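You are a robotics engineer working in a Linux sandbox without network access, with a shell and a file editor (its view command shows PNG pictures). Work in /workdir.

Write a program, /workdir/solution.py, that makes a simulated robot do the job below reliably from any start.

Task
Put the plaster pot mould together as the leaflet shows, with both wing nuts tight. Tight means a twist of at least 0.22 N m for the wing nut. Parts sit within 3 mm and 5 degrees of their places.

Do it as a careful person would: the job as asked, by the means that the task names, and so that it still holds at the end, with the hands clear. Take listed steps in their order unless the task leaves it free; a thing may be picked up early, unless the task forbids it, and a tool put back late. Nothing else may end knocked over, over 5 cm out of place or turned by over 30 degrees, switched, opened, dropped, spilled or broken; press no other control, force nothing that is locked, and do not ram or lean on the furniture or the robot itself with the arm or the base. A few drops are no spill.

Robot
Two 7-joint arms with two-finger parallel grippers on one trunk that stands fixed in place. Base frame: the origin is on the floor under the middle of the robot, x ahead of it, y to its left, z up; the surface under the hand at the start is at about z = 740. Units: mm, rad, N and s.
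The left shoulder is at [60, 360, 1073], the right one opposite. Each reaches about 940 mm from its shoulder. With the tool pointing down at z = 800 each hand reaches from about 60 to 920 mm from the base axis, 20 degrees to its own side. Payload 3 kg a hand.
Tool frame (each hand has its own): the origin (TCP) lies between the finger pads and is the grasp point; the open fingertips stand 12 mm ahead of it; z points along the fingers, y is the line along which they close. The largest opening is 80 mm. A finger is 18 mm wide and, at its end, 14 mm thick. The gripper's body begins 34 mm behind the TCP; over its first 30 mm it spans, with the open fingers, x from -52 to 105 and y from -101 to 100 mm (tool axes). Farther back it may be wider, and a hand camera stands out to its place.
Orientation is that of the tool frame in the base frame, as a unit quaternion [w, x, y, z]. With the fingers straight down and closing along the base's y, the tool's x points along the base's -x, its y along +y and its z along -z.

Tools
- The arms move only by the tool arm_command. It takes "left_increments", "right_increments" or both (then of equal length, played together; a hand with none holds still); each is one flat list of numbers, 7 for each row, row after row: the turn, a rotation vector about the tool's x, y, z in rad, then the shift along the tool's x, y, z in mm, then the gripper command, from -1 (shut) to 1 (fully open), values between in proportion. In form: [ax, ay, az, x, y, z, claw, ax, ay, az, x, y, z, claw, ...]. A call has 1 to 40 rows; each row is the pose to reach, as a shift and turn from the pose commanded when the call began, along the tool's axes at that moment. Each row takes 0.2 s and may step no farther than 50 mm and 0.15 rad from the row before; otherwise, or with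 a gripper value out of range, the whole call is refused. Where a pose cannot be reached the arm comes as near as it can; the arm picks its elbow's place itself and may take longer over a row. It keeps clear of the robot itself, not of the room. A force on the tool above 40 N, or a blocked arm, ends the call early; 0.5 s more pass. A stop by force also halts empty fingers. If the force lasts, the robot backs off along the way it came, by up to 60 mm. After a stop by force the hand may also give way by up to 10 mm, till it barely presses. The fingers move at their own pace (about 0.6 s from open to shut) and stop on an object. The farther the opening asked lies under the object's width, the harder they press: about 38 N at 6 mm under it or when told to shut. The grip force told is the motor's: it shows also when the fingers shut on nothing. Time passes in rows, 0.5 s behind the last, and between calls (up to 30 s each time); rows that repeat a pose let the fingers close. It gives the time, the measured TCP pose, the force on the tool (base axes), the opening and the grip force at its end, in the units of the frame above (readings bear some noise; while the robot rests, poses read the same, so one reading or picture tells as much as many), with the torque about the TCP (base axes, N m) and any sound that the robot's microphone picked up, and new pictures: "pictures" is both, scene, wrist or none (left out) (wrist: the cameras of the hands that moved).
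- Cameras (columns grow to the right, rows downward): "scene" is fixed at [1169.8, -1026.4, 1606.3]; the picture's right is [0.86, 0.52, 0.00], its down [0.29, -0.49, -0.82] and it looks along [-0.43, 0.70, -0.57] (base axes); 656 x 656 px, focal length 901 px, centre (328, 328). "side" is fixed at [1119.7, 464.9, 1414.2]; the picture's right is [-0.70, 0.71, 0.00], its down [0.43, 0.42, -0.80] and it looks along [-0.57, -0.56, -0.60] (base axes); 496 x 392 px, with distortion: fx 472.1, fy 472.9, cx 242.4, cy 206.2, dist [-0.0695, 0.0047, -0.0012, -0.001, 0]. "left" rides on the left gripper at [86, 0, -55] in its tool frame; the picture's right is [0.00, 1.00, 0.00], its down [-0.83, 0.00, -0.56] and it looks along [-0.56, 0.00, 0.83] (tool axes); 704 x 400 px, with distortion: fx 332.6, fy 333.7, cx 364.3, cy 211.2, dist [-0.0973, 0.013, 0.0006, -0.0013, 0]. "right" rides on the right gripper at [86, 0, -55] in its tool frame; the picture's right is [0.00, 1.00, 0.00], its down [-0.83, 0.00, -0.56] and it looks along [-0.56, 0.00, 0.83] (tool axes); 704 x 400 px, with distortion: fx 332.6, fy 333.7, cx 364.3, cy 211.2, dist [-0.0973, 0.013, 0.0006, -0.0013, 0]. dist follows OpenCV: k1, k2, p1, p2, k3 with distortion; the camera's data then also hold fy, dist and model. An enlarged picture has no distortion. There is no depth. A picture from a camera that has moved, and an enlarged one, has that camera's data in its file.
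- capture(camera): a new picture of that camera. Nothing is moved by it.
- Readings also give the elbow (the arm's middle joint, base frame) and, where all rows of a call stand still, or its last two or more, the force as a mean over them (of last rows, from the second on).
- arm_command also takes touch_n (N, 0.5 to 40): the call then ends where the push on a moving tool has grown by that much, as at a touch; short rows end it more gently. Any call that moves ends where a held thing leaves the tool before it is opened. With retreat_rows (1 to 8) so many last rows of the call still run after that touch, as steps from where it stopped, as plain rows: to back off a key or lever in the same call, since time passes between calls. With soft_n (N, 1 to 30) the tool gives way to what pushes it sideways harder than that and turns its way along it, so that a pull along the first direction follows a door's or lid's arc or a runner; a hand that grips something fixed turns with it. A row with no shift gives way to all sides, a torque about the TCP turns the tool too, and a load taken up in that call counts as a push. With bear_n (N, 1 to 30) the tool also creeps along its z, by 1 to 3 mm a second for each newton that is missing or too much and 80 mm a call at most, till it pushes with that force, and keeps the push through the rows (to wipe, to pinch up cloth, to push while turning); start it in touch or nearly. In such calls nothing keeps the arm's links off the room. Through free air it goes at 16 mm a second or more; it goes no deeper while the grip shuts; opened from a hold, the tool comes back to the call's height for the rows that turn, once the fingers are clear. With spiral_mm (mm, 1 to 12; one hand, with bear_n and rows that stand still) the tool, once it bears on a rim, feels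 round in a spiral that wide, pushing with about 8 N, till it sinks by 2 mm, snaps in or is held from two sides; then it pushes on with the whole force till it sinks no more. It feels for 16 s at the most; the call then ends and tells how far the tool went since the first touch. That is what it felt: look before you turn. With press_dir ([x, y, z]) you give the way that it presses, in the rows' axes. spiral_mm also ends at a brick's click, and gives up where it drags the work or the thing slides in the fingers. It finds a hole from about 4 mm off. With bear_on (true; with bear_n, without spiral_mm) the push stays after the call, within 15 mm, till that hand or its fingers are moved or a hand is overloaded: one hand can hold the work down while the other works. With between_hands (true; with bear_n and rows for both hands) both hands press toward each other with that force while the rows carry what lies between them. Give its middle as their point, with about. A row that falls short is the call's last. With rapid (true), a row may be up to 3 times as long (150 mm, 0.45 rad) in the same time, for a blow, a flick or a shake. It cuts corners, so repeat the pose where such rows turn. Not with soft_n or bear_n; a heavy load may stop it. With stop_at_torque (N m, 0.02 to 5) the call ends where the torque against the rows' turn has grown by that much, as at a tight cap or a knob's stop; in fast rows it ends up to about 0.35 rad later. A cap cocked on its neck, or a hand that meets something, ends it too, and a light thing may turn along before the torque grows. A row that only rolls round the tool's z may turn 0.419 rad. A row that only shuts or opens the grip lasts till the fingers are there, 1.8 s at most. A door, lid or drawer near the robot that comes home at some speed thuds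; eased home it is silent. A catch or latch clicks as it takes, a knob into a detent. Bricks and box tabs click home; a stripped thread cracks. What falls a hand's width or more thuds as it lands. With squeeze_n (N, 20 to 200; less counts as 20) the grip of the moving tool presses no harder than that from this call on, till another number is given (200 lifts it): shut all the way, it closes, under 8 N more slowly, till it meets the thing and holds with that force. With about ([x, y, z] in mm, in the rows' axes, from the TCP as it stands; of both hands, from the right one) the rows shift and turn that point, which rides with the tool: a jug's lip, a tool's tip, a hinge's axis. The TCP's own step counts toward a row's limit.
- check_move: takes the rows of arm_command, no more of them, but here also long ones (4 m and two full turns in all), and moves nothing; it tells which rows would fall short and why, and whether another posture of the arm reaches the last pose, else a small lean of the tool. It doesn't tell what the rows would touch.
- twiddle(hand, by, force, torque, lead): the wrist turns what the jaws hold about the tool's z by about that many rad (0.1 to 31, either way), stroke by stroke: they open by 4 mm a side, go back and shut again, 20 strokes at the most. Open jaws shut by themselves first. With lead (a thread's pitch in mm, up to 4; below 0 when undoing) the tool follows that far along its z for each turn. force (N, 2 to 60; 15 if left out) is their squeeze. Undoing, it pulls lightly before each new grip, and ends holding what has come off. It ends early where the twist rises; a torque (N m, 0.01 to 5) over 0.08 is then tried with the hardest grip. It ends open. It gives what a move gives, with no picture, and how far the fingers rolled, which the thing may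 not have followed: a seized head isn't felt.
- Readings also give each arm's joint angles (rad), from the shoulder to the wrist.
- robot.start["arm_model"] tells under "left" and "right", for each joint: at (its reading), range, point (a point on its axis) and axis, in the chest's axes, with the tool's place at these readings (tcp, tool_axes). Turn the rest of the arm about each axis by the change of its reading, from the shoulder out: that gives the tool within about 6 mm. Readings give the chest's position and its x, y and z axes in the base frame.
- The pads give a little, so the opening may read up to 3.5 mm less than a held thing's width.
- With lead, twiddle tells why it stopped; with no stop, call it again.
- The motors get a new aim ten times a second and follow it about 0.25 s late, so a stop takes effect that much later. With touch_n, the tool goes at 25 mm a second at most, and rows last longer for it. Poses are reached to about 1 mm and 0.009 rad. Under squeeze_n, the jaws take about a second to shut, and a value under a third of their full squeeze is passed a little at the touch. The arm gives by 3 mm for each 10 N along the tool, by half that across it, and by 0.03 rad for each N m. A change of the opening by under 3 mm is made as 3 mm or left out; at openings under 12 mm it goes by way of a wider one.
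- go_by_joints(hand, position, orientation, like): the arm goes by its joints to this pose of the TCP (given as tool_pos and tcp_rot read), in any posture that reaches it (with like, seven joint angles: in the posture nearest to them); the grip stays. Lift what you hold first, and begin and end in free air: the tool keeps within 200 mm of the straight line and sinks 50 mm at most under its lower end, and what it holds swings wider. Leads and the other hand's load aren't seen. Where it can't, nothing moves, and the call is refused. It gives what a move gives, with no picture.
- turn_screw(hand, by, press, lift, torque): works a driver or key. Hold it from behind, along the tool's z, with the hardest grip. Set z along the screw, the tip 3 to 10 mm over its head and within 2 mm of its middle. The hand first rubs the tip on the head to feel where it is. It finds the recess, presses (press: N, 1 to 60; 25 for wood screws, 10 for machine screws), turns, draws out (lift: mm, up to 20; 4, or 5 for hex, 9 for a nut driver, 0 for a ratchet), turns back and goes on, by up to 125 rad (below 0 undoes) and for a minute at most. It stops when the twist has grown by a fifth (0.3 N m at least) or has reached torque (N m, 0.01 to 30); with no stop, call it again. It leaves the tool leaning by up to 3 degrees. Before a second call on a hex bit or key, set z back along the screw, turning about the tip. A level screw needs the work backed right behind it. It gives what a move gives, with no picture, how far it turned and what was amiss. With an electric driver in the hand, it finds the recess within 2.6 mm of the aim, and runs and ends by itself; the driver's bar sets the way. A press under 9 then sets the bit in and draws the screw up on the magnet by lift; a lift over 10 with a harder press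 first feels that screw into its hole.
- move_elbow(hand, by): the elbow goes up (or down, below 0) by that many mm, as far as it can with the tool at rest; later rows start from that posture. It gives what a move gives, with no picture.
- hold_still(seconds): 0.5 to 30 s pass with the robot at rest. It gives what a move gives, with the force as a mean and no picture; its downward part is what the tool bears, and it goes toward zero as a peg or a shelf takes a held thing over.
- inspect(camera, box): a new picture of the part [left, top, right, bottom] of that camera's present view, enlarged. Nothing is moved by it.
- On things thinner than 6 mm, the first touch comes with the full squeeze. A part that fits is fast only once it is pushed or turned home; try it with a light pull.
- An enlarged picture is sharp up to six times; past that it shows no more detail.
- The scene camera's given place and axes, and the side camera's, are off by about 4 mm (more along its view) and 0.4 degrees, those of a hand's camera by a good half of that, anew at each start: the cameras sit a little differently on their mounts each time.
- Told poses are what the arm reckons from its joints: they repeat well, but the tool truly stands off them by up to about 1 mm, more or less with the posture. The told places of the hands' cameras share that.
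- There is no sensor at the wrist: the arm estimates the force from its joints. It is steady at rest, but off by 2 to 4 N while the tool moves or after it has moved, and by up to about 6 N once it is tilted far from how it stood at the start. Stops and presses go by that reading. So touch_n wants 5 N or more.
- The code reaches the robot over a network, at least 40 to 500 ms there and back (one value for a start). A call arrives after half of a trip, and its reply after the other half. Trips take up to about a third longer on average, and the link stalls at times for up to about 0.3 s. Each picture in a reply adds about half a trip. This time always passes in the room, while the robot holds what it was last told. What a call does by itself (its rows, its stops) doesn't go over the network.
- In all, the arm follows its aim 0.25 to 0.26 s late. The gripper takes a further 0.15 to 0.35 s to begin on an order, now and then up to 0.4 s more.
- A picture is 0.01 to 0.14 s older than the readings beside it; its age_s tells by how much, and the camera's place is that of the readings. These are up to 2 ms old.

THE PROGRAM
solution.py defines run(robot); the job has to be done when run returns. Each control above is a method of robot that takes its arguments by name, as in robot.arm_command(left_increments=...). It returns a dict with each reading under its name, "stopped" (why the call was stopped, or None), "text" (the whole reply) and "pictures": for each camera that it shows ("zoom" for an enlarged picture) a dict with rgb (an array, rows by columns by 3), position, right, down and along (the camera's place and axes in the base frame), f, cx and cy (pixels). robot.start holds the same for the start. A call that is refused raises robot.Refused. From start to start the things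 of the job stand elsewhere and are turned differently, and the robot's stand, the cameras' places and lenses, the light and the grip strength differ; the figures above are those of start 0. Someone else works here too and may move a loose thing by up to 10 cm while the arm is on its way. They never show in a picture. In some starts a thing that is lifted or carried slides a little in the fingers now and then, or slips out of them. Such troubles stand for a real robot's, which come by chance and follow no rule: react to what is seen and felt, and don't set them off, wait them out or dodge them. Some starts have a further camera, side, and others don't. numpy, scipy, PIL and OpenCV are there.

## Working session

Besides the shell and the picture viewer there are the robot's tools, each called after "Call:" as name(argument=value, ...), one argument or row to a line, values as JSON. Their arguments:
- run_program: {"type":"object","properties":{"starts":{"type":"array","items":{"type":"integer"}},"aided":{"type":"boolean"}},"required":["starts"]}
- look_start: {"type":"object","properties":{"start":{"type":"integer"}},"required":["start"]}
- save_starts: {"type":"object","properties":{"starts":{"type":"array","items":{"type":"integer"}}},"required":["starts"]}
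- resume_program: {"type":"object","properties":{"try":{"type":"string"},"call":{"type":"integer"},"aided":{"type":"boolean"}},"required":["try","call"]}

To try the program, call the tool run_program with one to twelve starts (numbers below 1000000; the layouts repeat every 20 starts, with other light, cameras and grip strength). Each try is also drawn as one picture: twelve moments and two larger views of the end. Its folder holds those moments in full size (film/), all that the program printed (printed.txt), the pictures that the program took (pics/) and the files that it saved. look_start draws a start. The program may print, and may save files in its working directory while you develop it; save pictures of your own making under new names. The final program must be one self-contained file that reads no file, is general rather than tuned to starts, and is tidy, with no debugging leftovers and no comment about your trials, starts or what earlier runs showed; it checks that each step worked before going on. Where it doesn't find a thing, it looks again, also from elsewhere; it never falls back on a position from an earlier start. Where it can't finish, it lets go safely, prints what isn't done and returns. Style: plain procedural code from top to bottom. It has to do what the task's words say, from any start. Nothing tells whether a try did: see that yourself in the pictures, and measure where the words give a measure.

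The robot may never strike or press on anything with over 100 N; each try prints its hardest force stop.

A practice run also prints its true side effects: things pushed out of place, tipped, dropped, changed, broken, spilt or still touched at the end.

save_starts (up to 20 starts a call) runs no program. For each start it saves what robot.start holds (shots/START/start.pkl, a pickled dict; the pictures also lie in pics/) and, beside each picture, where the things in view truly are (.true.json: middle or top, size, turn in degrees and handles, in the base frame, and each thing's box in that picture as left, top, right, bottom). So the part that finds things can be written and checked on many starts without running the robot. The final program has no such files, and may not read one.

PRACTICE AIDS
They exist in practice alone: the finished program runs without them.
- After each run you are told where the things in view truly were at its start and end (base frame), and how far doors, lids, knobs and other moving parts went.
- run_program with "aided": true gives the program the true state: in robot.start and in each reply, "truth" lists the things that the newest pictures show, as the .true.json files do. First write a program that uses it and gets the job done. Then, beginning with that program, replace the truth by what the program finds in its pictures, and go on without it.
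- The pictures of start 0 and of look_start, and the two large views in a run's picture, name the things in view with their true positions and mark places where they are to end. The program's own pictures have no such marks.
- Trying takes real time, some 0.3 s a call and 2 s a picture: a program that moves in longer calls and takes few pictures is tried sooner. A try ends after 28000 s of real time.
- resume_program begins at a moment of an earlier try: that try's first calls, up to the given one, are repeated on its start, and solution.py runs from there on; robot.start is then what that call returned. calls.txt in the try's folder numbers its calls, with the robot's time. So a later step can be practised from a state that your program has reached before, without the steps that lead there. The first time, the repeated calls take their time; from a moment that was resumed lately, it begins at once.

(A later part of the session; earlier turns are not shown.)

```bash
cd /workdir && cat src/00* src/10_geometry.py src/15_models.py
```

```text
"""Puts the plaster pot mould together: foot piece, drain pins, side pieces, pouring plate, wing nuts.

Every thing is a model made of convex solids. The hand cameras find its pose by fitting the
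model's edges to the pictures; the same models serve to plan grips and paths that touch nothing.
Lengths are in mm, angles in rad, and a pose is a 4 x 4 matrix.
"""
import cv2
import numpy as np
from scipy import ndimage
from scipy.spatial import ConvexHull
from scipy.spatial.transform import Rotation

# ---------------------------------------------------------------- poses

X, Y, Z = np.eye(3)


def turn(vector):
    """The pose that turns about a rotation vector."""
    pose = np.eye(4)
    pose[:3, :3] = cv2.Rodrigues(np.asarray(vector, float))[0]
    return pose


def shift(vector):
    """The pose that shifts by a vector."""
    pose = np.eye(4)
    pose[:3, 3] = vector
    return pose


def inverse(pose):
    back = np.eye(4)
    back[:3, :3] = pose[:3, :3].T
    back[:3, 3] = -pose[:3, 3] @ pose[:3, :3]
    return back


def carry(pose, points):
    return np.asarray(points, float) @ pose[:3, :3].T + pose[:3, 3]


def rotation_of(pose):
    return Rotation.from_matrix(pose[:3, :3]).as_rotvec()


def turn_about(point, vector):
    return shift(point) @ turn(vector) @ shift(-np.asarray(point, float))


def unit(vectors):
    vectors = np.asarray(vectors, float)
    return vectors / (np.linalg.norm(vectors, axis=-1, keepdims=True) + 1e-12)


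def turn_onto(start, goal):
    """The rotation vector of the least turn that takes one direction onto another."""
    axis = np.cross(unit(start), unit(goal))
    angle = np.arctan2(np.linalg.norm(axis), unit(start) @ unit(goal))
    if np.linalg.norm(axis) < 1e-9:
        axis = np.cross(start, X if abs(unit(start)[0]) < 0.9 else Y)
    return unit(axis) * angle


def lean_of(pose):
    """The angle between a pose's z axis and the vertical."""
    return float(np.arccos(np.clip(pose[2, 2], -1, 1)))


def yaw_of(poses):
    """How far poses are turned about the vertical, apart from their lean."""
    return np.arctan2(poses[..., 1, 0] - poses[..., 0, 1], poses[..., 0, 0] + poses[..., 1, 1])


def wrapped(angle, period=2 * np.pi):
    return (angle + period / 2) % period - period / 2


def between(start, goal, share):
    step = inverse(start) @ goal
    return start @ shift(step[:3, 3] * share) @ turn(rotation_of(step) * share)


# ---------------------------------------------------------------- models


def box(xs, ys, zs):
    return np.array([(x, y, z) for x in xs for y in ys for z in zs], float)


def lathe(profile, x=0.0, y=0.0, sides=24):
    """The corners of a round solid about a vertical axis, from (radius, height) pairs."""
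    angles = np.arange(sides) * 2 * np.pi / sides
    return np.array([(x + r * np.cos(a), y + r * np.sin(a), z) for r, z in profile for a in angles])


def slab(outline, half_thickness):
    """The corners of an (x, z) outline that is thickened along y."""
    return np.array([(x, y, z) for x, z in outline for y in (-half_thickness, half_thickness)], float)


def hull_edges(corners, spacing):
    """A convex solid's planes, and points on its edges with direction, length and both face normals."""
    hull = ConvexHull(corners)
    planes = np.unique(hull.equations.round(5) + 0.0, axis=0)
    rows = []
    for face, others in enumerate(hull.neighbors):
        for other in others[others > face]:
            normals = hull.equations[[face, other], :3]
            if normals[0] @ normals[1] < 0.9999:
                a, b = corners[np.intersect1d(hull.simplices[face], hull.simplices[other])]
                length = np.linalg.norm(b - a)
                count = int(np.ceil(length / spacing))
                rows += [[*(a + (b - a) * (i + 0.5) / count), *unit(b - a), length / count, *normals.ravel()]
                         for i in range(count)]
    return planes, np.array(rows)


def face_points(corners, spacing):
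    """Points all over the faces of a convex solid."""
    points = []
    for triangle in corners[ConvexHull(corners).simplices]:
        count = int(np.ptp(triangle, axis=0).max() / spacing) + 2
        u, v = np.triu_indices(count + 1)
        points.append(np.column_stack([u, v - u, count - v]) @ triangle / count)
    return np.vstack(points)


def make_model(solids, cuts=(), spacing=3.0):
    """The union of convex solids, less convex cuts, with sample points on its edges and its faces."""
    pieces = [hull_edges(corners, spacing) for corners in [*solids, *cuts]]
    model = {"planes": np.vstack([planes for planes, _ in pieces]), "solids": len(solids),
             "first": np.cumsum([0] + [len(planes) for planes, _ in pieces[:-1]])}
    kept = []
    for index, (_, rows) in enumerate(pieces):
        crease = (rows[:, 7:10] * rows[:, 10:13]).sum(1) < 0.9
        sideways = np.cross(rows[:, 3:6], rows[:, 7:10])
        around = [distance_to(model, rows[:, :3] + 0.1 * (np.cos(a) * rows[:, 7:10] + np.sin(a) * sideways)) < 0
                  for a in np.arange(0.2, 6.3, np.pi / 4)]
        keep = np.any(around, 0) & ~np.all(around, 0) & (crease | (index < len(solids)))
        kept.append(np.column_stack([rows, crease, np.full(len(rows), index >= len(solids))])[keep])
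    rows = np.vstack(kept)
    corners = np.vstack(solids)
    centre = (corners.min(0) + corners.max(0)) / 2
    skin = np.vstack([face_points(solid, spacing) for solid in solids])
    skin = skin[np.unique(np.floor(skin / max(spacing, 2.5)), axis=0, return_index=True)[1]]
    skin = np.vstack([corners, skin[distance_to(model, skin) > -0.5]]).astype(np.float32)
    model.update(points=rows[:, :3], tangents=rows[:, 3:6], lengths=rows[:, 6],
                 normals=rows[:, 7:13].reshape(-1, 2, 3), crease=rows[:, 13] > 0, cut=rows[:, 14] > 0,
                 corners=corners[ConvexHull(corners).vertices], centre=centre, skin=skin,
                 low=corners.min(0), high=corners.max(0),
                 radius=np.linalg.norm(corners - centre, axis=1).max())
    return model


def piece_distances(model, points):
    heights = points @ model["planes"][:, :3].T + model["planes"][:, 3]
    return np.maximum.reduceat(heights, model["first"], axis=1)


def distance_to(model, points):
    """How far at least each point lies outside the model; negative inside."""
    distance = piece_distances(model, points)
    outside = distance[:, :model["solids"]].min(1)
    if distance.shape[1] > model["solids"]:
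        outside = np.maximum(outside, -distance[:, model["solids"]:].min(1))
    return outside


def spans_of(model, points, rays):
    """How far from their points rays enter and leave each piece of the model; all in the model's frame."""
    planes = model["planes"].astype(np.float32)
    speed = np.atleast_2d(rays).astype(np.float32) @ planes[:, :3].T
    speed[np.abs(speed) < 1e-6] = 1e-6
    meet = -(points.astype(np.float32) @ planes[:, :3].T + planes[:, 3]) / speed
    return (np.maximum.reduceat(np.where(speed < 0, meet, 0), model["first"], axis=1).clip(0),
            np.minimum.reduceat(np.where(speed > 0, meet, 1e4), model["first"], axis=1))


def hidden_by(model, points, eye):
    """Which points the model hides from the eye; all in the model's frame."""
    enter, leave = spans_of(model, points, unit(eye - points))
    leave = np.minimum(leave, np.linalg.norm(eye - points, axis=1)[:, None])
    count = model["solids"]
    depth = (leave[:, :count] - enter[:, :count]).clip(0)
    hollow = (np.minimum(leave[:, :count, None], leave[:, None, count:])
              - np.maximum(enter[:, :count, None], enter[:, None, count:])).clip(0).sum(2)
    return (depth - hollow).max(1) > 0.3


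def make_wire(lines):
    """A model that consists of straight edges alone, all of them taken as visible."""
    model = make_model([box((0, 1), (0, 1), (900, 901))])
    lines = np.array(lines, float)
    spans = np.repeat(lines[:, 1] - lines[:, 0], 12, axis=0)
    shares = np.tile((np.arange(12) + 0.5) / 12, len(lines))[:, None]
    every = np.ones(len(spans), bool)
    model.update(points=np.repeat(lines[:, 0], 12, axis=0) + spans * shares, tangents=unit(spans),
                 lengths=np.linalg.norm(spans, axis=1) / 12, normals=np.zeros((len(spans), 2, 3)),
                 crease=every, cut=every, centre=np.zeros(3))
    return model


# ---------------------------------------------------------------- the things of the job

BOTH = (-1, 1)
BASE_TOP, FOOT_HEIGHT, SIDE_HEIGHT, PLATE_HEIGHT, BOARD_TOP = 20.0, 22.0, 46.0, 12.0, 9.0
STUD_X, STUD_TOP, CAVITY_X, PIN_NECK = 80.0, 108.0, 24.0, 11.7


def natch(x, y, z):
    return lathe([(5.65, z), (3.8, z + 5.5)], x, y, 16)


def half_cone(x):
    corners = lathe([(13.5, 0), (19, SIDE_HEIGHT)], x)
    return corners[corners[:, 1] > -1e-6]


WING = [(4.3, 1), (13.1, 5.6), (21.3, 14), (21, 19.8), (18.4, 22), (12, 20.8), (7.5, 12)]

# Each model stands upright on its origin, with its length along x. A side piece has its cavities toward -y.
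MODELS = {
    "base": make_model(
        [box((-109.5, 109.5), (-69.7, 69.7), (2.5, BASE_TOP - 1))]
        + [lathe(profile, k * STUD_X, 0, sides) for k in BOTH for profile, sides in (
            ([(8, 18), (8, 25)], 6), ([(3.9, 18), (3.9, STUD_TOP - 2.5)], 16), ([(2.9, 100), (2.9, STUD_TOP)], 16))]
        + [lathe([(4.1, 18), (4.1, 26), (3.4, 27)], k * 46, 0, 16) for k in BOTH]),
    "foot": make_model(
        [box((-58, 58), (-29, 29), (0, FOOT_HEIGHT))] + [natch(i * 49, k * 15.5, FOOT_HEIGHT) for i in BOTH for k in BOTH],
        [lathe(profile, k * CAVITY_X) for k in BOTH for profile in ([(4.3, 8), (4.3, 20.7)], [(4.3, 20.7), (5.5, 22)])]),
    "pin": make_model([lathe([(3.2, 0), (4, 1), (4, PIN_NECK)]), lathe([(6, PIN_NECK), (6, 29), (4.8, 30)])], spacing=1.0),
    "side": make_model([box((-58, 58), (0, 29), (0, SIDE_HEIGHT))] + [natch(k * 49, 15.5, SIDE_HEIGHT) for k in BOTH],
                       [half_cone(k * CAVITY_X) for k in BOTH]),
    "plate": make_model(
        [box((-96, 96), (-29, 29), (0, PLATE_HEIGHT))],
        [lathe([(16.5, 0), (16.5, 12)], k * CAVITY_X) for k in BOTH]
        + [lathe([(6, 0), (6, 12)], i * 49, k * 15.5, 16) for i in BOTH for k in BOTH]
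        + [lathe(profile, k * STUD_X, 0, 16) for k in BOTH
           for profile in ([(4.75, 0), (4.75, 10.5)], [(4.75, 10.5), (6.25, 12)])]),
    "nut": make_model([lathe([(9.5, 0), (8, 12)])] + [slab([(k * x, z) for x, z in WING], 1.8) for k in BOTH],
                      [lathe([(4.35, 0), (4.35, 12)])], spacing=1.0),
    "block board": make_model([box((-100, 100), (-120, 120), (0, BOARD_TOP)), box((-47, 47), (-87, -65), (8, 23))],
                              spacing=5.0),
    "rail board": make_model([box((-110, 110), (-120, 120), (0, BOARD_TOP))]
                             + [box((k * 55 - 6, k * 55 + 6), (40, 110), (8, 21)) for k in BOTH], spacing=5.0),
    "leaflet": make_model([np.array([(x, y, z) for x in (-210, 210) for y, z in ((-96.5, 0), (66, 265), (96.5, 0))])],
                          spacing=10.0),
}

# The hand in its tool frame, and the finger on the +y side when the jaws are shut.
HAND = make_model([
    box((-20, 20), (-103, 101), (-112, -34)), box((-52, -30), (-15, 15), (-82, -46)),
    slab([(75, -65), (96, -50), (110, -72), (89, -85)], 15), slab([(28, -90), (31, -100), (84, -79), (78, -69)], 6),
    lathe([(46, -112), (46, -295)], sides=12), box((-30, 30), (-103, 90), (-153, -112))], spacing=7.0)
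FINGER = make_model([
    slab([(k * x, z) for k in BOTH for x, z in ((8.8, -5), (8.8, 10), (6.8, 12.3))], 7.25) + [0, 7.25, 0],
    np.vstack([box((-9, 9), (8, 15), (-5,)), box((-10.5, 10.5), (17, 26), (-23,))]),
    box((-10.5, 10.5), (12, 26), (-34, -23))], spacing=2.5)

# The edges of that finger that show clearly in its own hand's camera.
FINGER_EDGES = [((8, 1.5, 11.15), (8, 9, 11.35)), ((8, 10, 11.3), (8, 13.5, 11.3)), ((-8.7, 1, -4.45), (-8.7, 7, -4.65)),
                ((8.7, 9.45, -4), (8.7, 9.45, 9)), ((8.7, 14.3, -4), (8.7, 14.3, 8)), ((8, 8, -5), (-7, 8, -5)),
                ((8.7, 8.7, -4.75), (8.7, 15, -4.75))]


def fingers_at(tool, opening):
    return [(FINGER, tool @ side @ shift(Y * opening / 2)) for side in (np.eye(4), np.diag([-1.0, -1, 1, 1]))]


# The steps of the leaflet, each with its part's place on the base.
SIDE_LEVEL = BASE_TOP + FOOT_HEIGHT
PLATE_LEVEL = SIDE_LEVEL + SIDE_HEIGHT
NUT_LEVEL = PLATE_LEVEL + PLATE_HEIGHT
PLACES = {"foot": [shift(Z * BASE_TOP)],
          "pin": [shift([k * CAVITY_X, 0, SIDE_LEVEL - PIN_NECK]) for k in BOTH],
          "side": [shift(Z * SIDE_LEVEL) @ turn(Z * yaw) for yaw in (0, np.pi)],
          "plate": [shift(Z * PLATE_LEVEL)],
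          "nut": [shift([k * STUD_X, 0, NUT_LEVEL]) for k in BOTH]}cat: 'src/00*': No such file or directory
```

```bash
cd /workdir && cat src/20_vision.py src/30_robot.py src/35_map.py
```

```text
# ---------------------------------------------------------------- fitting models to pictures


def make_view(picture, camera):
    """A picture without distortion, made ready for fitting; camera is its pose."""
    return {"rgb": picture["rgb"], "smooth": cv2.GaussianBlur(picture["rgb"].astype(np.float32), (0, 0), 0.9),
            "camera": camera, "f": picture["f"], "middle": np.array([picture["cx"], picture["cy"]]) - 0.5,
            "size": np.array(picture["rgb"].shape[1::-1]), "blinds": []}


def pixels_of(view, points):
    local = carry(inverse(view["camera"]), points)
    return view["middle"] + view["f"] * local[..., :2] / np.maximum(local[..., 2:], 1.0)


def inside(view, pixels, margin=3):
    return ((pixels > margin) & (pixels < view["size"] - 1 - margin)).all(-1)


def point_under(view, pixels, height):
    """Where the rays through pixels meet a level plane."""
    flat = (np.asarray(pixels, float) - view["middle"]) / view["f"]
    rays = np.concatenate([flat, np.ones(flat.shape[:-1] + (1,))], -1) @ view["camera"][:3, :3].T
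    eye = view["camera"][:3, 3]
    return eye + rays * (height - eye[2]) / np.minimum(rays[..., 2:], -1e-3)


def edges_in_view(model, pose, view, others=(), most=500):
    """The model's edge points that the view shows: points, pixels, normals in the picture, lengths in pixels."""
    eye = view["camera"][:3, 3]
    local_eye = carry(inverse(pose), eye)
    facing = np.einsum("nij,nj->ni", model["normals"], local_eye - model["points"]) > 0
    chosen = np.flatnonzero(np.where(model["crease"], facing.any(1) | model["cut"], facing[:, 0] != facing[:, 1]))
    chosen = chosen[inside(view, pixels_of(view, carry(pose, model["points"][chosen])))]
    stride = max(1, len(chosen) // most)
    chosen = chosen[::stride]
    chosen = chosen[~hidden_by(model, model["points"][chosen], local_eye)]
    for other, other_pose in [*others, *view["blinds"]]:
        back = inverse(other_pose)
        chosen = chosen[~hidden_by(other, carry(back @ pose, model["points"][chosen]), carry(back, eye))]
    points = carry(pose, model["points"][chosen])
    pixels = pixels_of(view, points)
    along = (pixels_of(view, points + 0.1 * model["tangents"][chosen] @ pose[:3, :3].T) - pixels) * 10
    lengths = np.linalg.norm(along, axis=1) * model["lengths"][chosen] * stride
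    return points, pixels, unit(along[:, ::-1] * [1, -1]), lengths


def edge_profiles(view, pixels, normals, reach):
    """The strength of edges that run along the model's, at whole pixels from -reach to reach across them."""
    across = np.arange(-reach - 1, reach + 2)[None, :, None] * normals[:, None]
    along = normals[:, None, ::-1] * [1, -1]
    strips = []
    for step in (-2, 0, 2):
        grid = (pixels[:, None] + across + step * along).astype(np.float32)
        strips.append(cv2.remap(view["smooth"], grid, None, cv2.INTER_LINEAR, borderMode=cv2.BORDER_REPLICATE))
    mean = sum(strips) / 3
    rise = np.linalg.norm(mean[:, 2:] - mean[:, :-2], axis=2) / 2
    drift = np.linalg.norm(strips[2] - strips[0], axis=2)[:, 1:-1] / 4
    return rise, drift


def edge_peaks(view, pixels, normals, reach):
    """For each edge point the offsets of the picture's edges near it, and how credible each one is."""
    rise, drift = edge_profiles(view, pixels, normals, reach + 1)
    before, here, after = rise[:, :-2], rise[:, 1:-1], rise[:, 2:]
    peak = (here >= before) & (here > after)
    offsets = np.arange(-reach, reach + 1) + np.where(peak, (after - before) / (4 * here - 2 * before - 2 * after + 1e-6), 0)
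    aligned = here ** 2 / (here ** 2 + 4 * drift[:, 1:-1] ** 2 + 1e-6)
    return offsets, peak * aligned * here ** 2 / (here ** 2 + 3.0 ** 2)


def fit(model, pose, views, reach, others=(), spread=(20, 20, 20, 0.5, 0.5, 0.5), prior=None):
    """Moves a model till its edges lie on those of the views.

    reach is how many mm off the pose may be. spread tells how far the result may plausibly lie from
    the prior (the given pose if none), along and about the base axes. Gives the pose and its support.
    """
    prior = pose if prior is None else prior
    stiffness = np.diag(1 / np.square(spread))
    while True:
        centre = carry(pose, model["centre"])
        terms, widest = [], 0
        for view in views:
            points, pixels, normals, lengths = edges_in_view(model, pose, view, others)
            if len(points) < 4:
                continue
            local = carry(inverse(view["camera"]), points)
            scale = view["f"] / local[:, 2:]
            pull = np.column_stack([normals, -(normals * local[:, :2] / local[:, 2:]).sum(1)]) * scale
            pull = pull @ view["camera"][:3, :3].T
            width = float(np.clip(reach * np.median(scale), 3, 60))
            widest = max(widest, width)
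            terms.append((np.hstack([pull, np.cross(points - centre, pull)]), np.minimum(lengths, 25) / 25, width,
                          *edge_peaks(view, pixels, normals, int(np.ceil(width)))))
        if not terms:
            return pose, 0.0
        off = np.concatenate([centre - carry(prior, model["centre"]), rotation_of(pose @ inverse(prior))])
        step = np.zeros(6)
        for narrowing in (0.7, 0.6, 0.5, 0.4, 0.33):
            normal_matrix, right_side = stiffness.copy(), -stiffness @ off
            for jacobian, weights, width, offsets, credit in terms:
                sigma = width * narrowing
                likely = credit * np.exp(-0.5 * ((offsets - (jacobian @ step)[:, None]) / sigma) ** 2)
                best = np.arange(len(likely)), likely.argmax(1)
                weighted = jacobian.T * (weights * likely[best] / sigma ** 2)
                normal_matrix += weighted @ jacobian
                right_side += weighted @ offsets[best]
            step = np.linalg.solve(normal_matrix, right_side)
        pose = shift(step[:3]) @ turn_about(centre, step[3:]) @ pose
        if widest <= 3:
            return pose, support(model, pose, views, others)
        reach *= 0.55


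def support(model, pose, views, others=()):
    """The share of the model's visible edges, 0 to 1, on which the views show an edge."""
    found = total = 0.0
    for view in views:
        _, pixels, normals, lengths = edges_in_view(model, pose, view, others)
        if len(pixels):
            offsets, credit = edge_peaks(view, pixels, normals, 3)
            found += lengths @ (credit * np.exp(-0.5 * (offsets / 1.3) ** 2)).max(1)
            total += lengths.sum()
    return found / (total + 20)


# ---------------------------------------------------------------- the robot

HANDS = ("left", "right")
DOWN = np.diag([-1.0, 1, -1, 1])
cell = {}


def call(control, **arguments):
    """Runs one of the robot's controls and keeps its readings."""
    reply = getattr(cell["robot"], control)(**arguments)
    cell["readings"].update(reply)
    return reply


def tool_pose(hand):
    w, x, y, z = cell["readings"][hand + "_tcp_rot"]
    pose = shift(cell["readings"][hand + "_tool_pos"])
    pose[:3, :3] = Rotation.from_quat([x, y, z, w]).as_matrix()
    return pose


def opening_of(hand):
    return cell["readings"][hand + "_finger_gap"]


def force_on(hand):
    return np.array(cell["readings"][hand + "_wrist_force"])


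def rows_through(hand, poses, openings):
    """The rows that lead from where the tool is through these poses."""
    steps = [inverse(tool_pose(hand)) @ pose for pose in poses]
    return [float(n) for step, opening in zip(steps, openings)
            for n in (*rotation_of(step), *step[:3, 3], np.clip(opening / 40 - 1, -1, 1))]


def play(hand, poses, openings=None, **options):
    """Takes the tool through the poses, one to a row, with an opening for each or the grip left as it is.

    Gives the reason for a stop, if there was one.
    """
    openings = [cell["opening"][hand]] * len(poses) if openings is None else openings
    cell["opening"][hand] = openings[-1]
    for first in range(0, len(poses), 40):
        rows = rows_through(hand, poses[first:first + 40], openings[first:first + 40])
        stopped = call("arm_command", **{hand + "_increments": rows}, **options)["stopped"]
        if stopped:
            return stopped
    return None


def straight(start, goal, step=30.0, turn_step=0.12):
    """Poses on the straight way from start to goal, no farther apart than the steps."""
    change = inverse(start) @ goal
    count = int(np.ceil(max(np.linalg.norm(change[:3, 3]) / step, np.linalg.norm(rotation_of(change)) / turn_step, 1e-3)))
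    return [between(start, goal, (i + 1) / count) for i in range(count)]


def glide(hand, goal, step=30.0, rest=1, **options):
    return play(hand, straight(tool_pose(hand), goal, step) + [goal] * rest, **options)


def rolled(start, angle, step=0.4):
    """Poses that turn the tool about its own z."""
    count = int(np.ceil(abs(angle) / step + 1e-6))
    return [start @ turn(Z * angle * (i + 1) / count) for i in range(count)]


def settle_at(hand, goal):
    """Goes to a pose close by and takes out what the arm is left off it."""
    for _ in range(3):
        glide(hand, goal, step=10)
        off = inverse(tool_pose(hand)) @ goal
        if np.linalg.norm(off[:3, 3]) < 0.3 and np.linalg.norm(rotation_of(off)) < 0.004:
            break


def set_opening(hand, opening, **options):
    play(hand, [tool_pose(hand)] * 2, [opening] * 2, **options)


def take_view(hand, points, margin=4.0):
    """An enlarged picture from the hand's camera that shows these points; None if they are out of its sight."""
    lens = cell["robot"].start["pictures"][hand]
    height, width = lens["rgb"].shape[:2]
    tool = tool_pose(hand)
    camera = tool @ cell["mount"][hand]
    local = carry(inverse(camera), points)
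    local = local[local[:, 2] > 15]
    if not len(local):
        return None
    flat = np.clip(local[:, :2] / local[:, 2:], -1.3, 1.3)
    k1, k2 = lens.get("dist", (0, 0))[:2]
    square = (flat ** 2).sum(1, keepdims=True)
    pixels = [lens["cx"], lens["cy"]] + lens["f"] * flat * (1 + k1 * square + k2 * square ** 2)
    border = margin * lens["f"] / np.median(local[:, 2])
    low, high = np.maximum(pixels.min(0) - border, 0), np.minimum(pixels.max(0) + border, [width, height])
    if (high - low < 8).any():
        return None
    half = np.array([width, height]) / 2 * max(1 / 6, *((high - low) / [width, height]))
    middle = np.clip((low + high) / 2, half, [width, height] - half)
    reply = call("inspect", camera=hand, box=[float(n) for n in (*(middle - half), *(middle + half))])
    view = make_view(reply["pictures"]["zoom"], camera)
    view["blinds"] = fingers_at(tool, opening_of(hand))
    return view


def told_mount(hand):
    """The camera's pose in the tool frame as the robot tells it at the start."""
    lens = cell["robot"].start["pictures"][hand]
    camera = shift(lens["position"])
    camera[:3, :3] = Rotation.from_matrix(np.column_stack([lens["right"], lens["down"], lens["along"]])).as_matrix()
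    return inverse(tool_pose(hand)) @ camera


def calibrate_camera(hand):
    """Finds how the camera really sits on the hand from where it sees the open fingers."""
    tool = tool_pose(hand)
    views = [take_view(hand, carry(tool, box((-9, 9), (k * 40, k * 55), (-5, 12))), margin=6) for k in BOTH]
    for view in views:
        view["camera"], view["blinds"] = cell["mount"][hand], []
    edges = make_wire([[(x, k * (opening_of(hand) / 2 + y), z) for x, y, z in line] for k in BOTH for line in FINGER_EDGES])
    spread = (2, 2, 2, 0.003, 0.003, 0.003)
    fits = [fit(edges, shift([x, y, z]), views, 2.0, spread=spread, prior=np.eye(4))
            for x in (-3, 0, 3) for y in (-1.5, 1.5) for z in (-3, 0, 3)]
    seen, quality = max(fits, key=lambda result: result[1])
    if quality > 0.5:
        cell["mount"][hand] = inverse(seen) @ cell["mount"][hand]
    return quality


# ---------------------------------------------------------------- the map of heights

TABLE = 740.0
MAP_CORNER, MAP_SIZE = np.array([150, -900]), np.array([1000, 1800])
MARGINS = (1, 2, 4, 7, 12)


def tops_of(thing):
    """The map's cells, a millimetre each, that a thing covers, and the height of its top in each."""
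    if thing.get("mapped") is not thing["pose"]:
        model, back = MODELS[thing["kind"]], inverse(thing["pose"])
        corners = carry(thing["pose"], model["corners"])[:, :2] - MAP_CORNER
        low, high = (np.clip(ends, 0, MAP_SIZE).astype(int) for ends in (corners.min(0), corners.max(0) + 2))
        cells = np.mgrid[low[0]:high[0], low[1]:high[1]].reshape(2, -1).T
        above = carry(back, np.column_stack([cells + MAP_CORNER, np.full(len(cells), 1100.0)]))
        enter, leave = spans_of(model, above, -back[:3, 2])
        depth = np.where(leave > enter, enter, 1e3)[:, :model["solids"]].min(1)
        for cut in range(enter.shape[1] - 1, model["solids"] - 1, -1):
            depth = np.where((enter[:, cut] < depth + 0.1) & (leave[:, cut] > depth), leave[:, cut], depth)
        thing.update(mapped=thing["pose"], cells=tuple(cells.T), tops=1100.0 - depth)
    return thing["cells"], thing["tops"]


def height_maps(without=None):
    """For each margin the height of the highest thing within that margin of each cell."""
    heights = cell["clutter"].copy()
    for thing in cell["things"]:
        if thing is not without:
            cells, tops = tops_of(thing)
            heights[cells] = np.maximum(heights[cells], tops)
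    maps = {0: heights}
    for margin in range(1, MARGINS[-1] + 1):
        heights = cv2.dilate(heights, cv2.getStructuringElement((cv2.MORPH_RECT, cv2.MORPH_CROSS)[margin % 2], (3, 3)))
        if margin in MARGINS:
            maps[margin] = heights
    return maps


def gaps_under(points, maps, margins):
    """For each margin and each set of points: how high the set is above the map at the least."""
    cells = (points[..., :2] - (MAP_CORNER - 0.5).astype(np.float32)).astype(np.int32)
    index = cells[..., 0].clip(0, MAP_SIZE[0] - 1) * MAP_SIZE[1] + cells[..., 1].clip(0, MAP_SIZE[1] - 1)
    return np.array([(points[..., 2] - maps[margin].ravel()[index]).min(-1) for margin in margins])


def spread_over(poses, points):
    """The points as each of many poses carries them."""
    poses = poses.astype(np.float32)
    return points.astype(np.float32) @ poses[:, :3, :3].transpose(0, 2, 1) + poses[:, None, :3, 3]


def finger_points(tools, openings):
    one = FINGER["skin"]
    apart = (tools[:, :3, 1] * np.reshape(openings, (-1, 1)) / 2).astype(np.float32)[:, None]
    return np.hstack([spread_over(tools, one) + apart, spread_over(tools, one * [-1, -1, 1]) - apart])


# ---------------------------------------------------------------- what the arms can do

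SHOULDERS = {"left": np.array([60.0, 360, 1073]), "right": np.array([60.0, -360, 1073])}
HANDED = {"left": 1, "right": -1}
UPPER_ARM, FOREARM, ROLL_MIDDLE = 327.0, 393.0, -0.785
ARM_RING = lathe([(62, 0), (44, -44), (1, -62)], sides=8)


def wrists_for(hand, tools):
    """About where the wrist is for each tool pose."""
    along = tools[:, :3, 2]
    behind = tools[:, :3, 3] - 207 * along
    outward = unit((behind - SHOULDERS[hand]) * [1, 1, 0])
    return behind - 88 * unit(outward - along * (outward * along).sum(1, keepdims=True))


def arm_points(hand, tools):
    """Points on the underside of the wrist and the forearm, with the elbow up."""
    wrists = wrists_for(hand, tools)
    toward = unit(SHOULDERS[hand] - wrists)
    stretch = np.linalg.norm(SHOULDERS[hand] - wrists, axis=1, keepdims=True)
    bend = np.arccos(np.clip((stretch ** 2 + FOREARM ** 2 - UPPER_ARM ** 2) / (2 * stretch * FOREARM), -1, 1))
    forearm = toward * np.cos(bend) + unit(Z - toward * toward[:, 2:]) * np.sin(bend)
    middles = wrists[:, None] + forearm[:, None] * np.linspace(0, FOREARM, 12)[:, None]
    return (middles[:, :, None] + ARM_RING).reshape(len(tools), -1, 3).astype(np.float32)


def rolls_for(hand, tools):
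    """For each tool pose the arm's bearing, and about how far the last joint is from the middle of its range."""
    reach = wrists_for(hand, tools) - SHOULDERS[hand]
    bearing = np.arctan2(reach[:, 1], reach[:, 0])
    return bearing, wrapped(HANDED[hand] * (yaw_of(tools @ DOWN) - bearing) - ROLL_MIDDLE)


def effort_of(hand, tools):
    """How awkward each tool pose is for the arm; infinite where it is out of reach."""
    lean = np.arccos(np.clip(-tools[:, 2, 2], -1, 1))
    stretch = np.linalg.norm(wrists_for(hand, tools) - SHOULDERS[hand], axis=1)
    roll = np.abs(rolls_for(hand, tools)[1])
    effort = (lean / 0.6) ** 2 + stretch / 700 + ((stretch - 640).clip(0) / 40) ** 2 + ((roll - 1.5).clip(0) / 0.7) ** 2
    return np.where((lean < 1.2) & (stretch < 708) & (stretch > 300) & (roll < 2.6), effort, np.inf)


def crowding_of(hand, tools, widths, maps, slack=4.5):
    """How near the hand comes to other things at each tool pose and above it; infinite where it would touch."""
    crowding = np.zeros(len(tools))
    for first in range(0, len(tools), 200):
        some = slice(first, first + 200)
        fingers = np.hstack([finger_points(tools[some], widths[some] + 2 * gap) for gap in (0.5, slack)])
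        body = np.hstack([spread_over(tools[some], HAND["skin"]), arm_points(hand, tools[some])])
        tight = np.vstack([gaps_under(fingers, maps, (1, 2, 4)) < np.array([[0.8], [1.2], [1.6]]),
                           gaps_under(body, maps, (4, 7, 12)) < np.array([[4], [7], [12]])])
        crowding[some] = np.where(tight[0] | tight[3], np.inf, np.array([0, 2.0, 1.0, 0, 2.0, 1.0]) @ tight)
    return crowding


def sweep(hand, start, goal, step=35.0, turn_step=0.13):
    """Poses from start to goal in a straight line, turning the way round that the wrist allows."""
    ends = np.array([start, goal])
    bearings, rolls = rolls_for(hand, ends)
    yaws = bearings + HANDED[hand] * (rolls + ROLL_MIDDLE)
    tilts = np.array([turn_onto(-Z, end[:3, 2]) for end in ends])
    turning = abs(yaws[1] - yaws[0]) + np.linalg.norm(tilts[1] - tilts[0])
    count = int(np.ceil(max(np.linalg.norm(goal[:3, 3] - start[:3, 3]) / step, turning / turn_step, 1)))
    shares = [np.array([1 - share, share]) for share in np.linspace(0, 1, count + 1)]
    return np.array([shift(both @ ends[:, :3, 3]) @ turn(both @ tilts) @ turn(Z * (both @ yaws)) @ DOWN for both in shares])


def lifts_for(hand, tools, opening, load, maps):
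    """How far each tool pose must be raised for the hand and its load to pass well over everything."""
    points = [spread_over(tools, HAND["skin"]), arm_points(hand, tools), finger_points(tools, opening)]
    if load is not None:
        points.append(spread_over(tools, load))
    return (16 - gaps_under(np.hstack(points), maps, (12,))[0]).clip(0)


def route(hand, start, goal, opening, load, maps):
    """Poses that go straight up from start, over everything, and straight down to goal; load is points in the tool."""
    ends = np.array([start, goal])
    ends[:, 2, 3] += lifts_for(hand, ends, opening, load, maps)
    way = sweep(hand, *ends)
    fine = np.array([between(a, b, share) for a, b in zip(way, way[1:]) for share in (0, 0.33, 0.67)])
    lifts = lifts_for(hand, fine, opening, load, maps)
    way[:, 2, 3] = np.maximum(way[:, 2, 3], (fine[:, 2, 3] + lifts)[lifts > 0].max(initial=0))
    return straight(start, way[0]) + list(way[1:]) + straight(way[-1], goal)


def within_reach(hand, poses):
    """Asks the robot whether the hand can go through these poses from where it is."""
    try:
        reply = cell["robot"].check_move(**{hand + "_increments": rows_through(hand, poses, [80] * len(poses))})
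    except cell["robot"].Refused:
        return False
    return hand + " hand would fall short" not in reply
```

```bash
cd /workdir && cat src/40_plan.py src/50_moves.py src/60_nuts.py
```

```text
# ---------------------------------------------------------------- planning grips

FINGER_TIP = 12.3

# Where the fingers may hold each kind: the point between them, the line along which they close, the width there,
# how far the fingertips may reach past the point, and what speaks against the place.
HOLDS = {
    "foot": [((x, 0, 13), Y, 58, (4, 8), (x / 45) ** 2) for x in range(-45, 46, 15)]
            + [((k * 28, y, 11), Z, 22, (4, 8), 0.5) for k in BOTH for y in (-14, 0, 14)],
    "pin": [((0, 0, 21), Y, 12, (-1, 0, 3, 6), 0)],
    "side": [((0, 14.5, 34), Y, 29, (4, 8), 0)]
            + [((k * CAVITY_X, 21.75, 36), Y, 14.5, (4,), 1.5) for k in BOTH]
            + [((k * 49, 14.5, z), Y, 29, (4, 8), 2.0) for k in BOTH for z in (20, 32)]
            + [((k * 30, y, 23), Z, 46, (4, 8), 0.5) for k in BOTH for y in (12, 21)],
    "plate": [((x, 0, 6), Y, 58, (1, 3.8), (x / 25) ** 2) for x in range(-30, 31, 15)],
    "nut": [((0, 0, 5.5), Y, 19, (1, 3.7), 0), ((0, 0, 17), X, 42.6, (0, 3, 6), 0.5)],
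}

# The turns from upright in which a part may be stood on the table between two grips.
STANDS = {"foot": [0 * X, Y * np.pi / 2, -Y * np.pi / 2], "pin": [0 * X, X * np.pi / 2],
          "side": [0 * X, Y * np.pi / 2, -Y * np.pi / 2], "plate": [0 * X], "nut": [0 * X, X * 1.69]}


def gap_between(model, points):
    near = points[((points > model["low"] - 3) & (points < model["high"] + 3)).all(1)]
    return distance_to(model, near).min(initial=3.0)


def grips_on(kind):
    """All tool poses, in a part's own frame, that hold it with the pads alone; with their widths and costs."""
    if kind not in cell["grips"]:
        model, grips = MODELS[kind], []
        for point, closing, width, bites, cost in HOLDS[kind]:
            for angle in np.arange(48) * np.pi / 24:
                along = turn(closing * angle)[:3, :3] @ (X if closing[2] else -Z)
                for way, bite in ((way, bite) for way in BOTH for bite in bites):
                    tool = shift(point - (FINGER_TIP - bite) * along)
                    tool[:3, :3] = np.column_stack([np.cross(way * closing, along), way * closing, along])
                    fingers = np.vstack([finger_points(tool[None], width + gap)[0] for gap in (1, 9)])
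                    if gap_between(model, fingers) > 0 and gap_between(model, carry(tool, HAND["skin"])) > 2.9:
                        grips.append((tool, width, cost + 0.2 * (max(bites) - bite)))
        cell["grips"][kind] = [np.array(column) for column in zip(*grips)]
    return cell["grips"][kind]


def spins_of(pose, count):
    return [pose @ turn(Z * 2 * np.pi * k / count) for k in range(count)]


def likenesses(kind, pose):
    """The poses in which a part can't be told from one in this pose."""
    if kind == "pin":
        level = np.arctan2(pose[2, 1], pose[2, 0])
        return spins_of(pose @ turn(Z * level), 24 if lean_of(pose) < 0.5 else 2)
    return spins_of(pose, 1 if kind == "side" else 2)


def standing(kind, turned, place, yaw):
    """The pose of a part that is turned from upright and stands with its middle over a place."""
    pose = turn(Z * yaw) @ turn(turned) @ shift(-MODELS[kind]["centre"])
    return shift(place - Z * carry(pose, MODELS[kind]["corners"])[:, 2].min()) @ pose


def holding_costs(poses, grips, widths, maps):
    """For each hand, each pose of a part and each grip on it: what it costs to hold it so."""
    tools = (np.array(poses)[:, None] @ grips).reshape(-1, 4, 4)
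    widths = np.tile(widths, len(poses))
    costs = np.array([effort_of(hand, tools) for hand in HANDS])
    for hand, cost in zip(HANDS, costs):
        chosen = np.flatnonzero(np.isfinite(cost))
        cost[chosen] += crowding_of(hand, tools[chosen], widths[chosen], maps)
    return costs.reshape(len(HANDS), len(poses), len(grips))


def free_places(thing, maps):
    """Level places on the table or a board with room for a part, spread out around where it is."""
    size = 2 * int(MODELS[thing["kind"]]["radius"]) + 25
    kernel = np.ones((size, size), np.uint8)
    highest, lowest = cv2.dilate(maps[0], kernel), cv2.erode(maps[0], kernel)
    spots = np.mgrid[450:821:10, -500:501:10].reshape(2, -1).T
    cells = tuple((spots - MAP_CORNER).T)
    level = (highest[cells] - lowest[cells] < 1.5) & (highest[cells] < TABLE + BOARD_TOP + 3)
    spots = np.column_stack([spots, maps[0][cells]])[level]
    places = []
    for spot in spots[np.argsort(np.linalg.norm(spots - (thing["pose"][:3, 3] + [600, 0, TABLE]) / 2, axis=1))]:
        if len(places) < 16 and all(np.linalg.norm(spot - place) > 65 for place in places):
            places.append(spot)
    return places


def stopovers(thing, turned, maps):
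    """Poses in which to stand a part down, turned so from upright: twelve at each free place."""
    return [standing(thing["kind"], turned, place, yaw)
            for place in free_places(thing, maps) for yaw in np.arange(12) * np.pi / 6]


def onward_costs(ends, poses, grips, widths, maps):
    """What it costs to hold a part at each pose by the grips that are best with these costs at the move's other end."""
    lean = np.arccos(np.clip(-(poses[0] @ grips)[:, 2, 2], -1, 1))
    rank = np.where(lean < 1.2, ends.min(0) + (lean / 0.6) ** 2, np.inf)
    chosen = np.argsort(rank)[:min(24, np.isfinite(rank).sum())]
    costs = np.full((len(HANDS), len(poses), len(grips)), np.inf)
    if len(chosen):
        costs[:, :, chosen] = holding_costs(poses, grips[chosen], widths[chosen], maps) + ends[:, None, chosen]
    return costs


def plan_moves(thing, goals):
    """Ways to take a part to one of its goals, or on toward them by a stopover; the best ones first."""
    kind, maps = thing["kind"], height_maps(without=thing)
    grips, widths, grip_costs = grips_on(kind)
    poses = likenesses(kind, thing["pose"])
    picks = holding_costs(poses, grips, widths, maps) + grip_costs
    seats = holding_costs(goals, grips, widths, maps)
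    if kind == "nut":
        seats[:, :, (grips[:, 2, 2] > -0.999) | (widths > 20)] = np.inf
    choices = [(picks.min(1)[:, None] + seats, goals, True)]
    if choices[0][0].min() > 16 and free_places(thing, maps):
        onward = seats.min(1) + grip_costs
        upright = None
        for turned in STANDS[kind]:
            stops = stopovers(thing, turned, maps)
            later = onward_costs(onward, stops, grips, widths, maps).min((0, 2))
            if upright is None:
                upright = np.repeat(later.reshape(-1, 12).min(1), 12) if kind == "pin" else later
                later = upright
                righting = np.where(grips[:, 2, 2] < -0.4, 10 + grip_costs + (np.arccos(-grips[:, 2, 2].clip(-1, 1)) / 0.6) ** 2, np.inf)
            else:
                later = np.minimum(later, onward_costs(np.array([righting] * 2), stops, grips, widths, maps).min((0, 2)))
            choices.append((onward_costs(picks.min(1), stops, grips, widths, maps) + later[:, None] + 6, stops, False))
    moves = []
    for costs, ends, final in choices:
        for side, end, grip in zip(*np.unravel_index(np.argsort(costs, axis=None)[:40], costs.shape)):
            start = poses[picks[side, :, grip].argmin()]
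            moves.append({"cost": costs[side, end, grip], "hand": HANDS[side], "start": start, "grip": grips[grip],
                          "width": widths[grip], "end": ends[end], "final": final})
    return sorted((move for move in moves if np.isfinite(move["cost"])), key=lambda move: move["cost"])


def first_within_reach(moves):
    """The first of the moves whose poses the robot confirms."""
    for move in moves[:60]:
        hand = move["hand"]
        taking, leaving = move["start"] @ move["grip"], move["end"] @ move["grip"]
        over = [shift(Z * 100) @ pose for pose in (taking, leaving)]
        way = [*sweep(hand, tool_pose(hand), over[0], 150, 0.6), taking, *sweep(hand, *over, 150, 0.6), leaving]
        if within_reach(hand, way):
            return move
    return None


# ---------------------------------------------------------------- moving and looking

PARKED = {hand: shift([470, HANDED[hand] * 500, 1090]) @ DOWN for hand in HANDS}


def middle_of(thing):
    return carry(thing["pose"], MODELS[thing["kind"]]["centre"])


def follow_load(hand):
    """Lets the part that a hand holds go where the hand is."""
    cell["load"]["pose"] = tool_pose(hand) @ cell["grasp"]


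def travel(hand, goal):
    """Takes a hand and its load to a pose, over everything on the table and with the other hand out of the way."""
    other = HANDS[hand == "left"]
    if cell["busy"] == other:
        cell["busy"] = None
        travel(other, PARKED[other])
    cell["busy"] = hand
    load = carry(cell["grasp"], MODELS[cell["load"]["kind"]]["skin"]) if cell["load"] else None
    opening = max(opening_of(hand), cell["opening"][hand])
    stopped = play(hand, route(hand, tool_pose(hand), goal, opening, load, height_maps(without=cell["load"])) + [goal])
    if cell["load"]:
        follow_load(hand)
    return not stopped and np.linalg.norm(tool_pose(hand)[:3, 3] - goal[:3, 3]) < 4


def viewpoints(point, distance, without=None):
    """The hand best placed to look at a point, and two poses from which its camera sees it from different sides."""
    maps = height_maps(without)
    turns = np.array([turn(Z * yaw) @ DOWN @ turn(Y * pitch)
                      for yaw in np.arange(12) * np.pi / 6 for pitch in (-0.1, 0.2, 0.5)])
    pairs = []
    for hand in HANDS:
        cameras = turns @ cell["mount"][hand]
        sights = cameras[:, :3, 2]
        tools = turns.copy()
        tools[:, :3, 3] = point - cameras[:, :3, 3] - sights * distance
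        lifts = lifts_for(hand, tools, 80, None, height_maps())
        tools[:, 2, 3] += lifts
        rays = point - sights[:, None] * np.linspace(30, distance, 60)[:, None]
        costs = effort_of(hand, tools) + lifts / 8 + 6 * (gaps_under(rays, maps, (4,))[0] < 0) + (hand != cell["busy"])
        apart = np.arccos(np.clip(sights @ sights.T, -1, 1))
        rolls = rolls_for(hand, tools)[1]
        both = costs[:, None] + costs + 12 * (0.75 - apart).clip(0) + 0.5 * np.abs(rolls[:, None] - rolls)
        first, second = np.unravel_index(both.argmin(), both.shape)
        pairs.append((both.min(), hand, [tools[first], tools[second]]))
    return min(pairs, key=lambda pair: pair[0])[1:]


def neighbours_of(thing):
    """The models and poses of the things that may hide parts of this one."""
    return [(MODELS[other["kind"]], shift(-3 * Z * ("board" in other["kind"])) @ other["pose"]) for other in cell["things"]
            if other is not thing and np.linalg.norm(middle_of(other) - middle_of(thing))
            < MODELS[other["kind"]]["radius"] + MODELS[thing["kind"]]["radius"] + 50]


def outline_of(thing):
    return carry(thing["pose"], MODELS[thing["kind"]]["corners"])


def refit(thing, views, reach, spread):
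    """Fits a thing to the views; its pose is taken over if they bear it out. Gives how well they do."""
    pose, quality = fit(MODELS[thing["kind"]], thing["pose"], [view for view in views if view], reach,
                        neighbours_of(thing), spread)
    if quality > SEEN:
        thing["pose"] = pose
    return quality


def views_of(thing):
    """Two close views of a thing from different sides."""
    hand, tools = viewpoints(middle_of(thing), 150 + 1.3 * MODELS[thing["kind"]]["radius"], thing)
    cell["opening"][hand] = 80
    views = []
    for tool in tools:
        travel(hand, tool)
        views.append(take_view(hand, outline_of(thing), margin=12))
    return [view for view in views if view]


# ---------------------------------------------------------------- taking and placing

SEEN = 0.38
LOOSE = (5, 5, 3, 0.15, 0.15, 0.15)


def way_out(tool):
    """The direction nearest to straight up in which the fingers slide off what is between them."""
    return unit(Z - tool[:3, 1] * tool[2, 1])


def widest_opening(hand, tool, width, thing):
    """The opening, as generous as the things around allow, with which to come down on a part."""
    maps = height_maps(without=thing)
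    slacks = [slack for slack in (10, 7, 4.5) if width + 2 * slack <= 80]
    crowding = [crowding_of(hand, tool[None], np.array([width]), maps, slack)[0] for slack in slacks]
    return width + 2 * slacks[int(np.argmin(crowding))]


def press_to(hand, goal, force=7.0, step=4.0):
    """Moves gently till the goal or a touch. Gives how far short of the goal the tool is."""
    for _ in range(4):
        before = tool_pose(hand)
        stopped = glide(hand, goal, step, touch_n=force)
        if not stopped or np.linalg.norm(tool_pose(hand)[:3, 3] - before[:3, 3]) < 1.0:
            break
    return np.linalg.norm(tool_pose(hand)[:3, 3] - goal[:3, 3])


def take(thing, move, views):
    """Grips a part as the move says and lifts it. Tells whether the hand now holds it."""
    hand, width = move["hand"], move["width"]
    grip = inverse(thing["pose"]) @ move["start"] @ move["grip"]
    tool = thing["pose"] @ grip
    cell["opening"][hand] = widest_opening(hand, tool, width, thing)
    if not travel(hand, shift(way_out(tool) * 50) @ tool):
        return False
    view = take_view(hand, outline_of(thing), margin=8)
    if view and refit(thing, [view], 3, (1, 1, 0.7, 0.01, 0.01, 0.02)) < SEEN:
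        return False
    note("hover", thing, [view])
    tool = thing["pose"] @ grip
    settle_at(hand, shift(way_out(tool) * 35) @ tool)
    short = press_to(hand, tool)
    if short < 2.5:
        set_opening(hand, 0)
    note("gripped", hand=hand, short=short, width=width)
    if short >= 2.5 or abs(opening_of(hand) - width + 1.5) > 3.5:
        set_opening(hand, min(width + 12, 80))
        glide(hand, shift(way_out(tool) * 50) @ tool_pose(hand), step=15)
        return False
    cell.update(load=thing, grasp=inverse(tool_pose(hand)) @ thing["pose"], width=width)
    glide(hand, shift(Z * 20) @ tool_pose(hand), step=7, rest=0)
    follow_load(hand)
    return True


def still_held(hand):
    return abs(opening_of(hand) - cell["width"] + 1.5) < 4.5


def let_go(hand):
    """Opens the fingers a little and draws them off the part."""
    tool = tool_pose(hand)
    thing, cell["load"] = cell["load"], None
    set_opening(hand, widest_opening(hand, tool, cell["width"], thing) if cell["width"] > 15 else cell["width"] + 9)
    glide(hand, shift(way_out(tool) * 30) @ tool, step=8, rest=0)


def measure_load(hand, target=None, near=()):
    """Sees in one picture how the part lies in the hand, and where the target is that it goes onto."""
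    thing = cell["load"]
    follow_load(hand)
    view = take_view(hand, np.vstack([outline_of(thing), *near]), margin=8)
    quality = refit(thing, [view], 3, (2, 2, 2, 0.05, 0.05, 0.05))
    cell["grasp"] = inverse(tool_pose(hand)) @ thing["pose"]
    note("load", thing, [view], q=quality)
    if target:
        q = refit(target, [view], 2, (1.5, 1.5, 0.5, 0.003, 0.003, 0.01))
        note("target", target, [view], q=q)
    return quality


# ---------------------------------------------------------------- the wing nuts

PITCH, NUT_GRIP, WINGS_FREE = 1.25, 14.8, 56.0


def seat_of(nut):
    return (cell["base"]["pose"] @ nut["place"])[:3, 3]


def height_of(nut):
    return nut["pose"][2, 3] - seat_of(nut)[2]


def see_nut(hand, nut, lags=(0, 0.2, 0.4)):
    """Measures the height and the turn of a nut on its stud; it may lag behind where it is thought to be."""
    on_stud = shift(seat_of(nut) + Z * height_of(nut))
    view = take_view(hand, carry(on_stud, box((-22, 22), (-22, 22), (0, 22))))
    fits = [fit(MODELS["nut"], on_stud @ turn(Z * (yaw_of(nut["pose"]) + lag)), [view], 2,
                spread=(0.4, 0.4, 2, 0.01, 0.01, 0.15)) for lag in lags]
    pose, quality = max(fits, key=lambda result: result[1])
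    if quality > SEEN:
        nut["pose"] = pose
    note("nut", nut, [view], q=quality, high=height_of(nut))
    return quality > SEEN


def stroke_start(hand, nut):
    """The tool pose across the nut's boss from which the wrist has most room to turn it on."""
    place = shift(seat_of(nut) + Z * (max(height_of(nut), 0) + NUT_GRIP))
    tools = np.array([place @ turn(Z * (yaw_of(nut["pose"]) + k * np.pi)) @ DOWN for k in range(2)])
    return tools[np.abs(HANDED[hand] * rolls_for(hand, tools)[1] - 1.1).argmin()]


def room_to_turn(hand):
    return cell["readings"][hand + " joints allow a turn about the tool's z of"][0]


def regrip_way(hand, nut):
    """Poses and openings that let go of a nut, turn back round it and grip it for the next stroke."""
    here, start = tool_pose(hand), stroke_start(hand, nut)
    rolls = HANDED[hand] * rolls_for(hand, np.array([here, start]))[1]
    back = rolls[0] - rolls[1]
    way = [here, *straight(here, start @ turn(-Z * back)), *rolled(start @ turn(-Z * back), back), start]
    return way + [start] * 2, [WINGS_FREE] * len(way) + [0] * 2


def note_turn(hand, nut, start, angle):
    """Takes it that the nut has followed the hand since this pose, by at most the angle. Gives by how much."""
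    turned = angle / 2 + wrapped(yaw_of(start @ DOWN) - yaw_of(tool_pose(hand) @ DOWN) - angle / 2)
    nut["pose"] = shift(-Z * PITCH * turned / (2 * np.pi)) @ nut["pose"] @ turn(-Z * turned)
    return turned


def holds_boss(hand):
    return 13.5 < opening_of(hand) < 21


def run_down(hand, nut, leave):
    """Turns a nut down its stud in half turns till it is so high above its seat. Tells whether it got there."""
    stalls = 0
    while stalls < 3:
        before = height_of(nut)
        left = (before - leave) / PITCH * 2 * np.pi
        if left < 0.8:
            return True
        strokes = int(np.clip(left // np.pi, 1, 2 if before > 5.5 else 4))
        for _ in range(strokes):
            way, openings = regrip_way(hand, nut)
            start = way[-1]
            angle = min(left, np.pi, HANDED[hand] * rolls_for(hand, start[None])[1][0] + 2.5)
            if stalls:
                stopped = play(hand, way, openings) or play(hand, rolled(start, angle, 0.3), bear_n=5)
            else:
                stroke = rolled(start, angle)
                stopped = play(hand, way + stroke, openings + [0] * len(stroke))
            left -= note_turn(hand, nut, start, angle)
            note("stroke", hand=hand, left=left, s=stopped, room=room_to_turn(hand))
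            if stopped or not holds_boss(hand):
                return False
        expected = height_of(nut)
        if not see_nut(hand, nut):
            nut["pose"] = shift(Z * (before - expected)) @ nut["pose"]
            if not see_nut(hand, nut):
                return False
        stalls = stalls + 1 if height_of(nut) - expected > max(0.5, 0.6 * (before - expected)) else 0
    return False


def start_nut(hand, nut):
    """Sets the held nut on its stud and gives it the first half turn."""
    base = cell["base"]
    spins = np.array(spins_of(shift(seat_of(nut) + Z * (STUD_TOP - NUT_LEVEL)), 24))
    spin = spins[np.abs(HANDED[hand] * rolls_for(hand, spins @ inverse(cell["grasp"]))[1] - 1.4).argmin()]
    relative = inverse(base["pose"]) @ spin
    travel(hand, shift(Z * 8) @ spin @ inverse(cell["grasp"]))
    measure_load(hand, base, [carry(spin, box((-15, 15), (-15, 15), (-8,)))])
    goal = base["pose"] @ relative @ inverse(cell["grasp"])
    settle_at(hand, shift(Z * 3) @ goal)
    press_to(hand, shift(-Z * 5) @ goal, 5, 2)
    follow_load(hand)
    note("touch", nut, hand=hand, high=height_of(nut))
    here = tool_pose(hand)
    play(hand, [turn_about(seat_of(nut), -Z * np.pi * (i + 1) / 22) @ here for i in range(22)], bear_n=4)
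    follow_load(hand)
    cell["load"] = None
    return holds_boss(hand) and see_nut(hand, nut)


def leave_nut(hand):
    here = tool_pose(hand)
    play(hand, [here, here, *straight(here, shift(Z * 30) @ here, 15)], [WINGS_FREE] * (3 + 1))


def reach_nut(hand, nut):
    """Brings the open fingers down round a nut on its stud."""
    cell["opening"][hand] = WINGS_FREE
    if not travel(hand, shift(Z * 28) @ stroke_start(hand, nut)) or not see_nut(hand, nut, (-0.3, 0, 0.3)):
        return False
    return not glide(hand, stroke_start(hand, nut), step=8)
```

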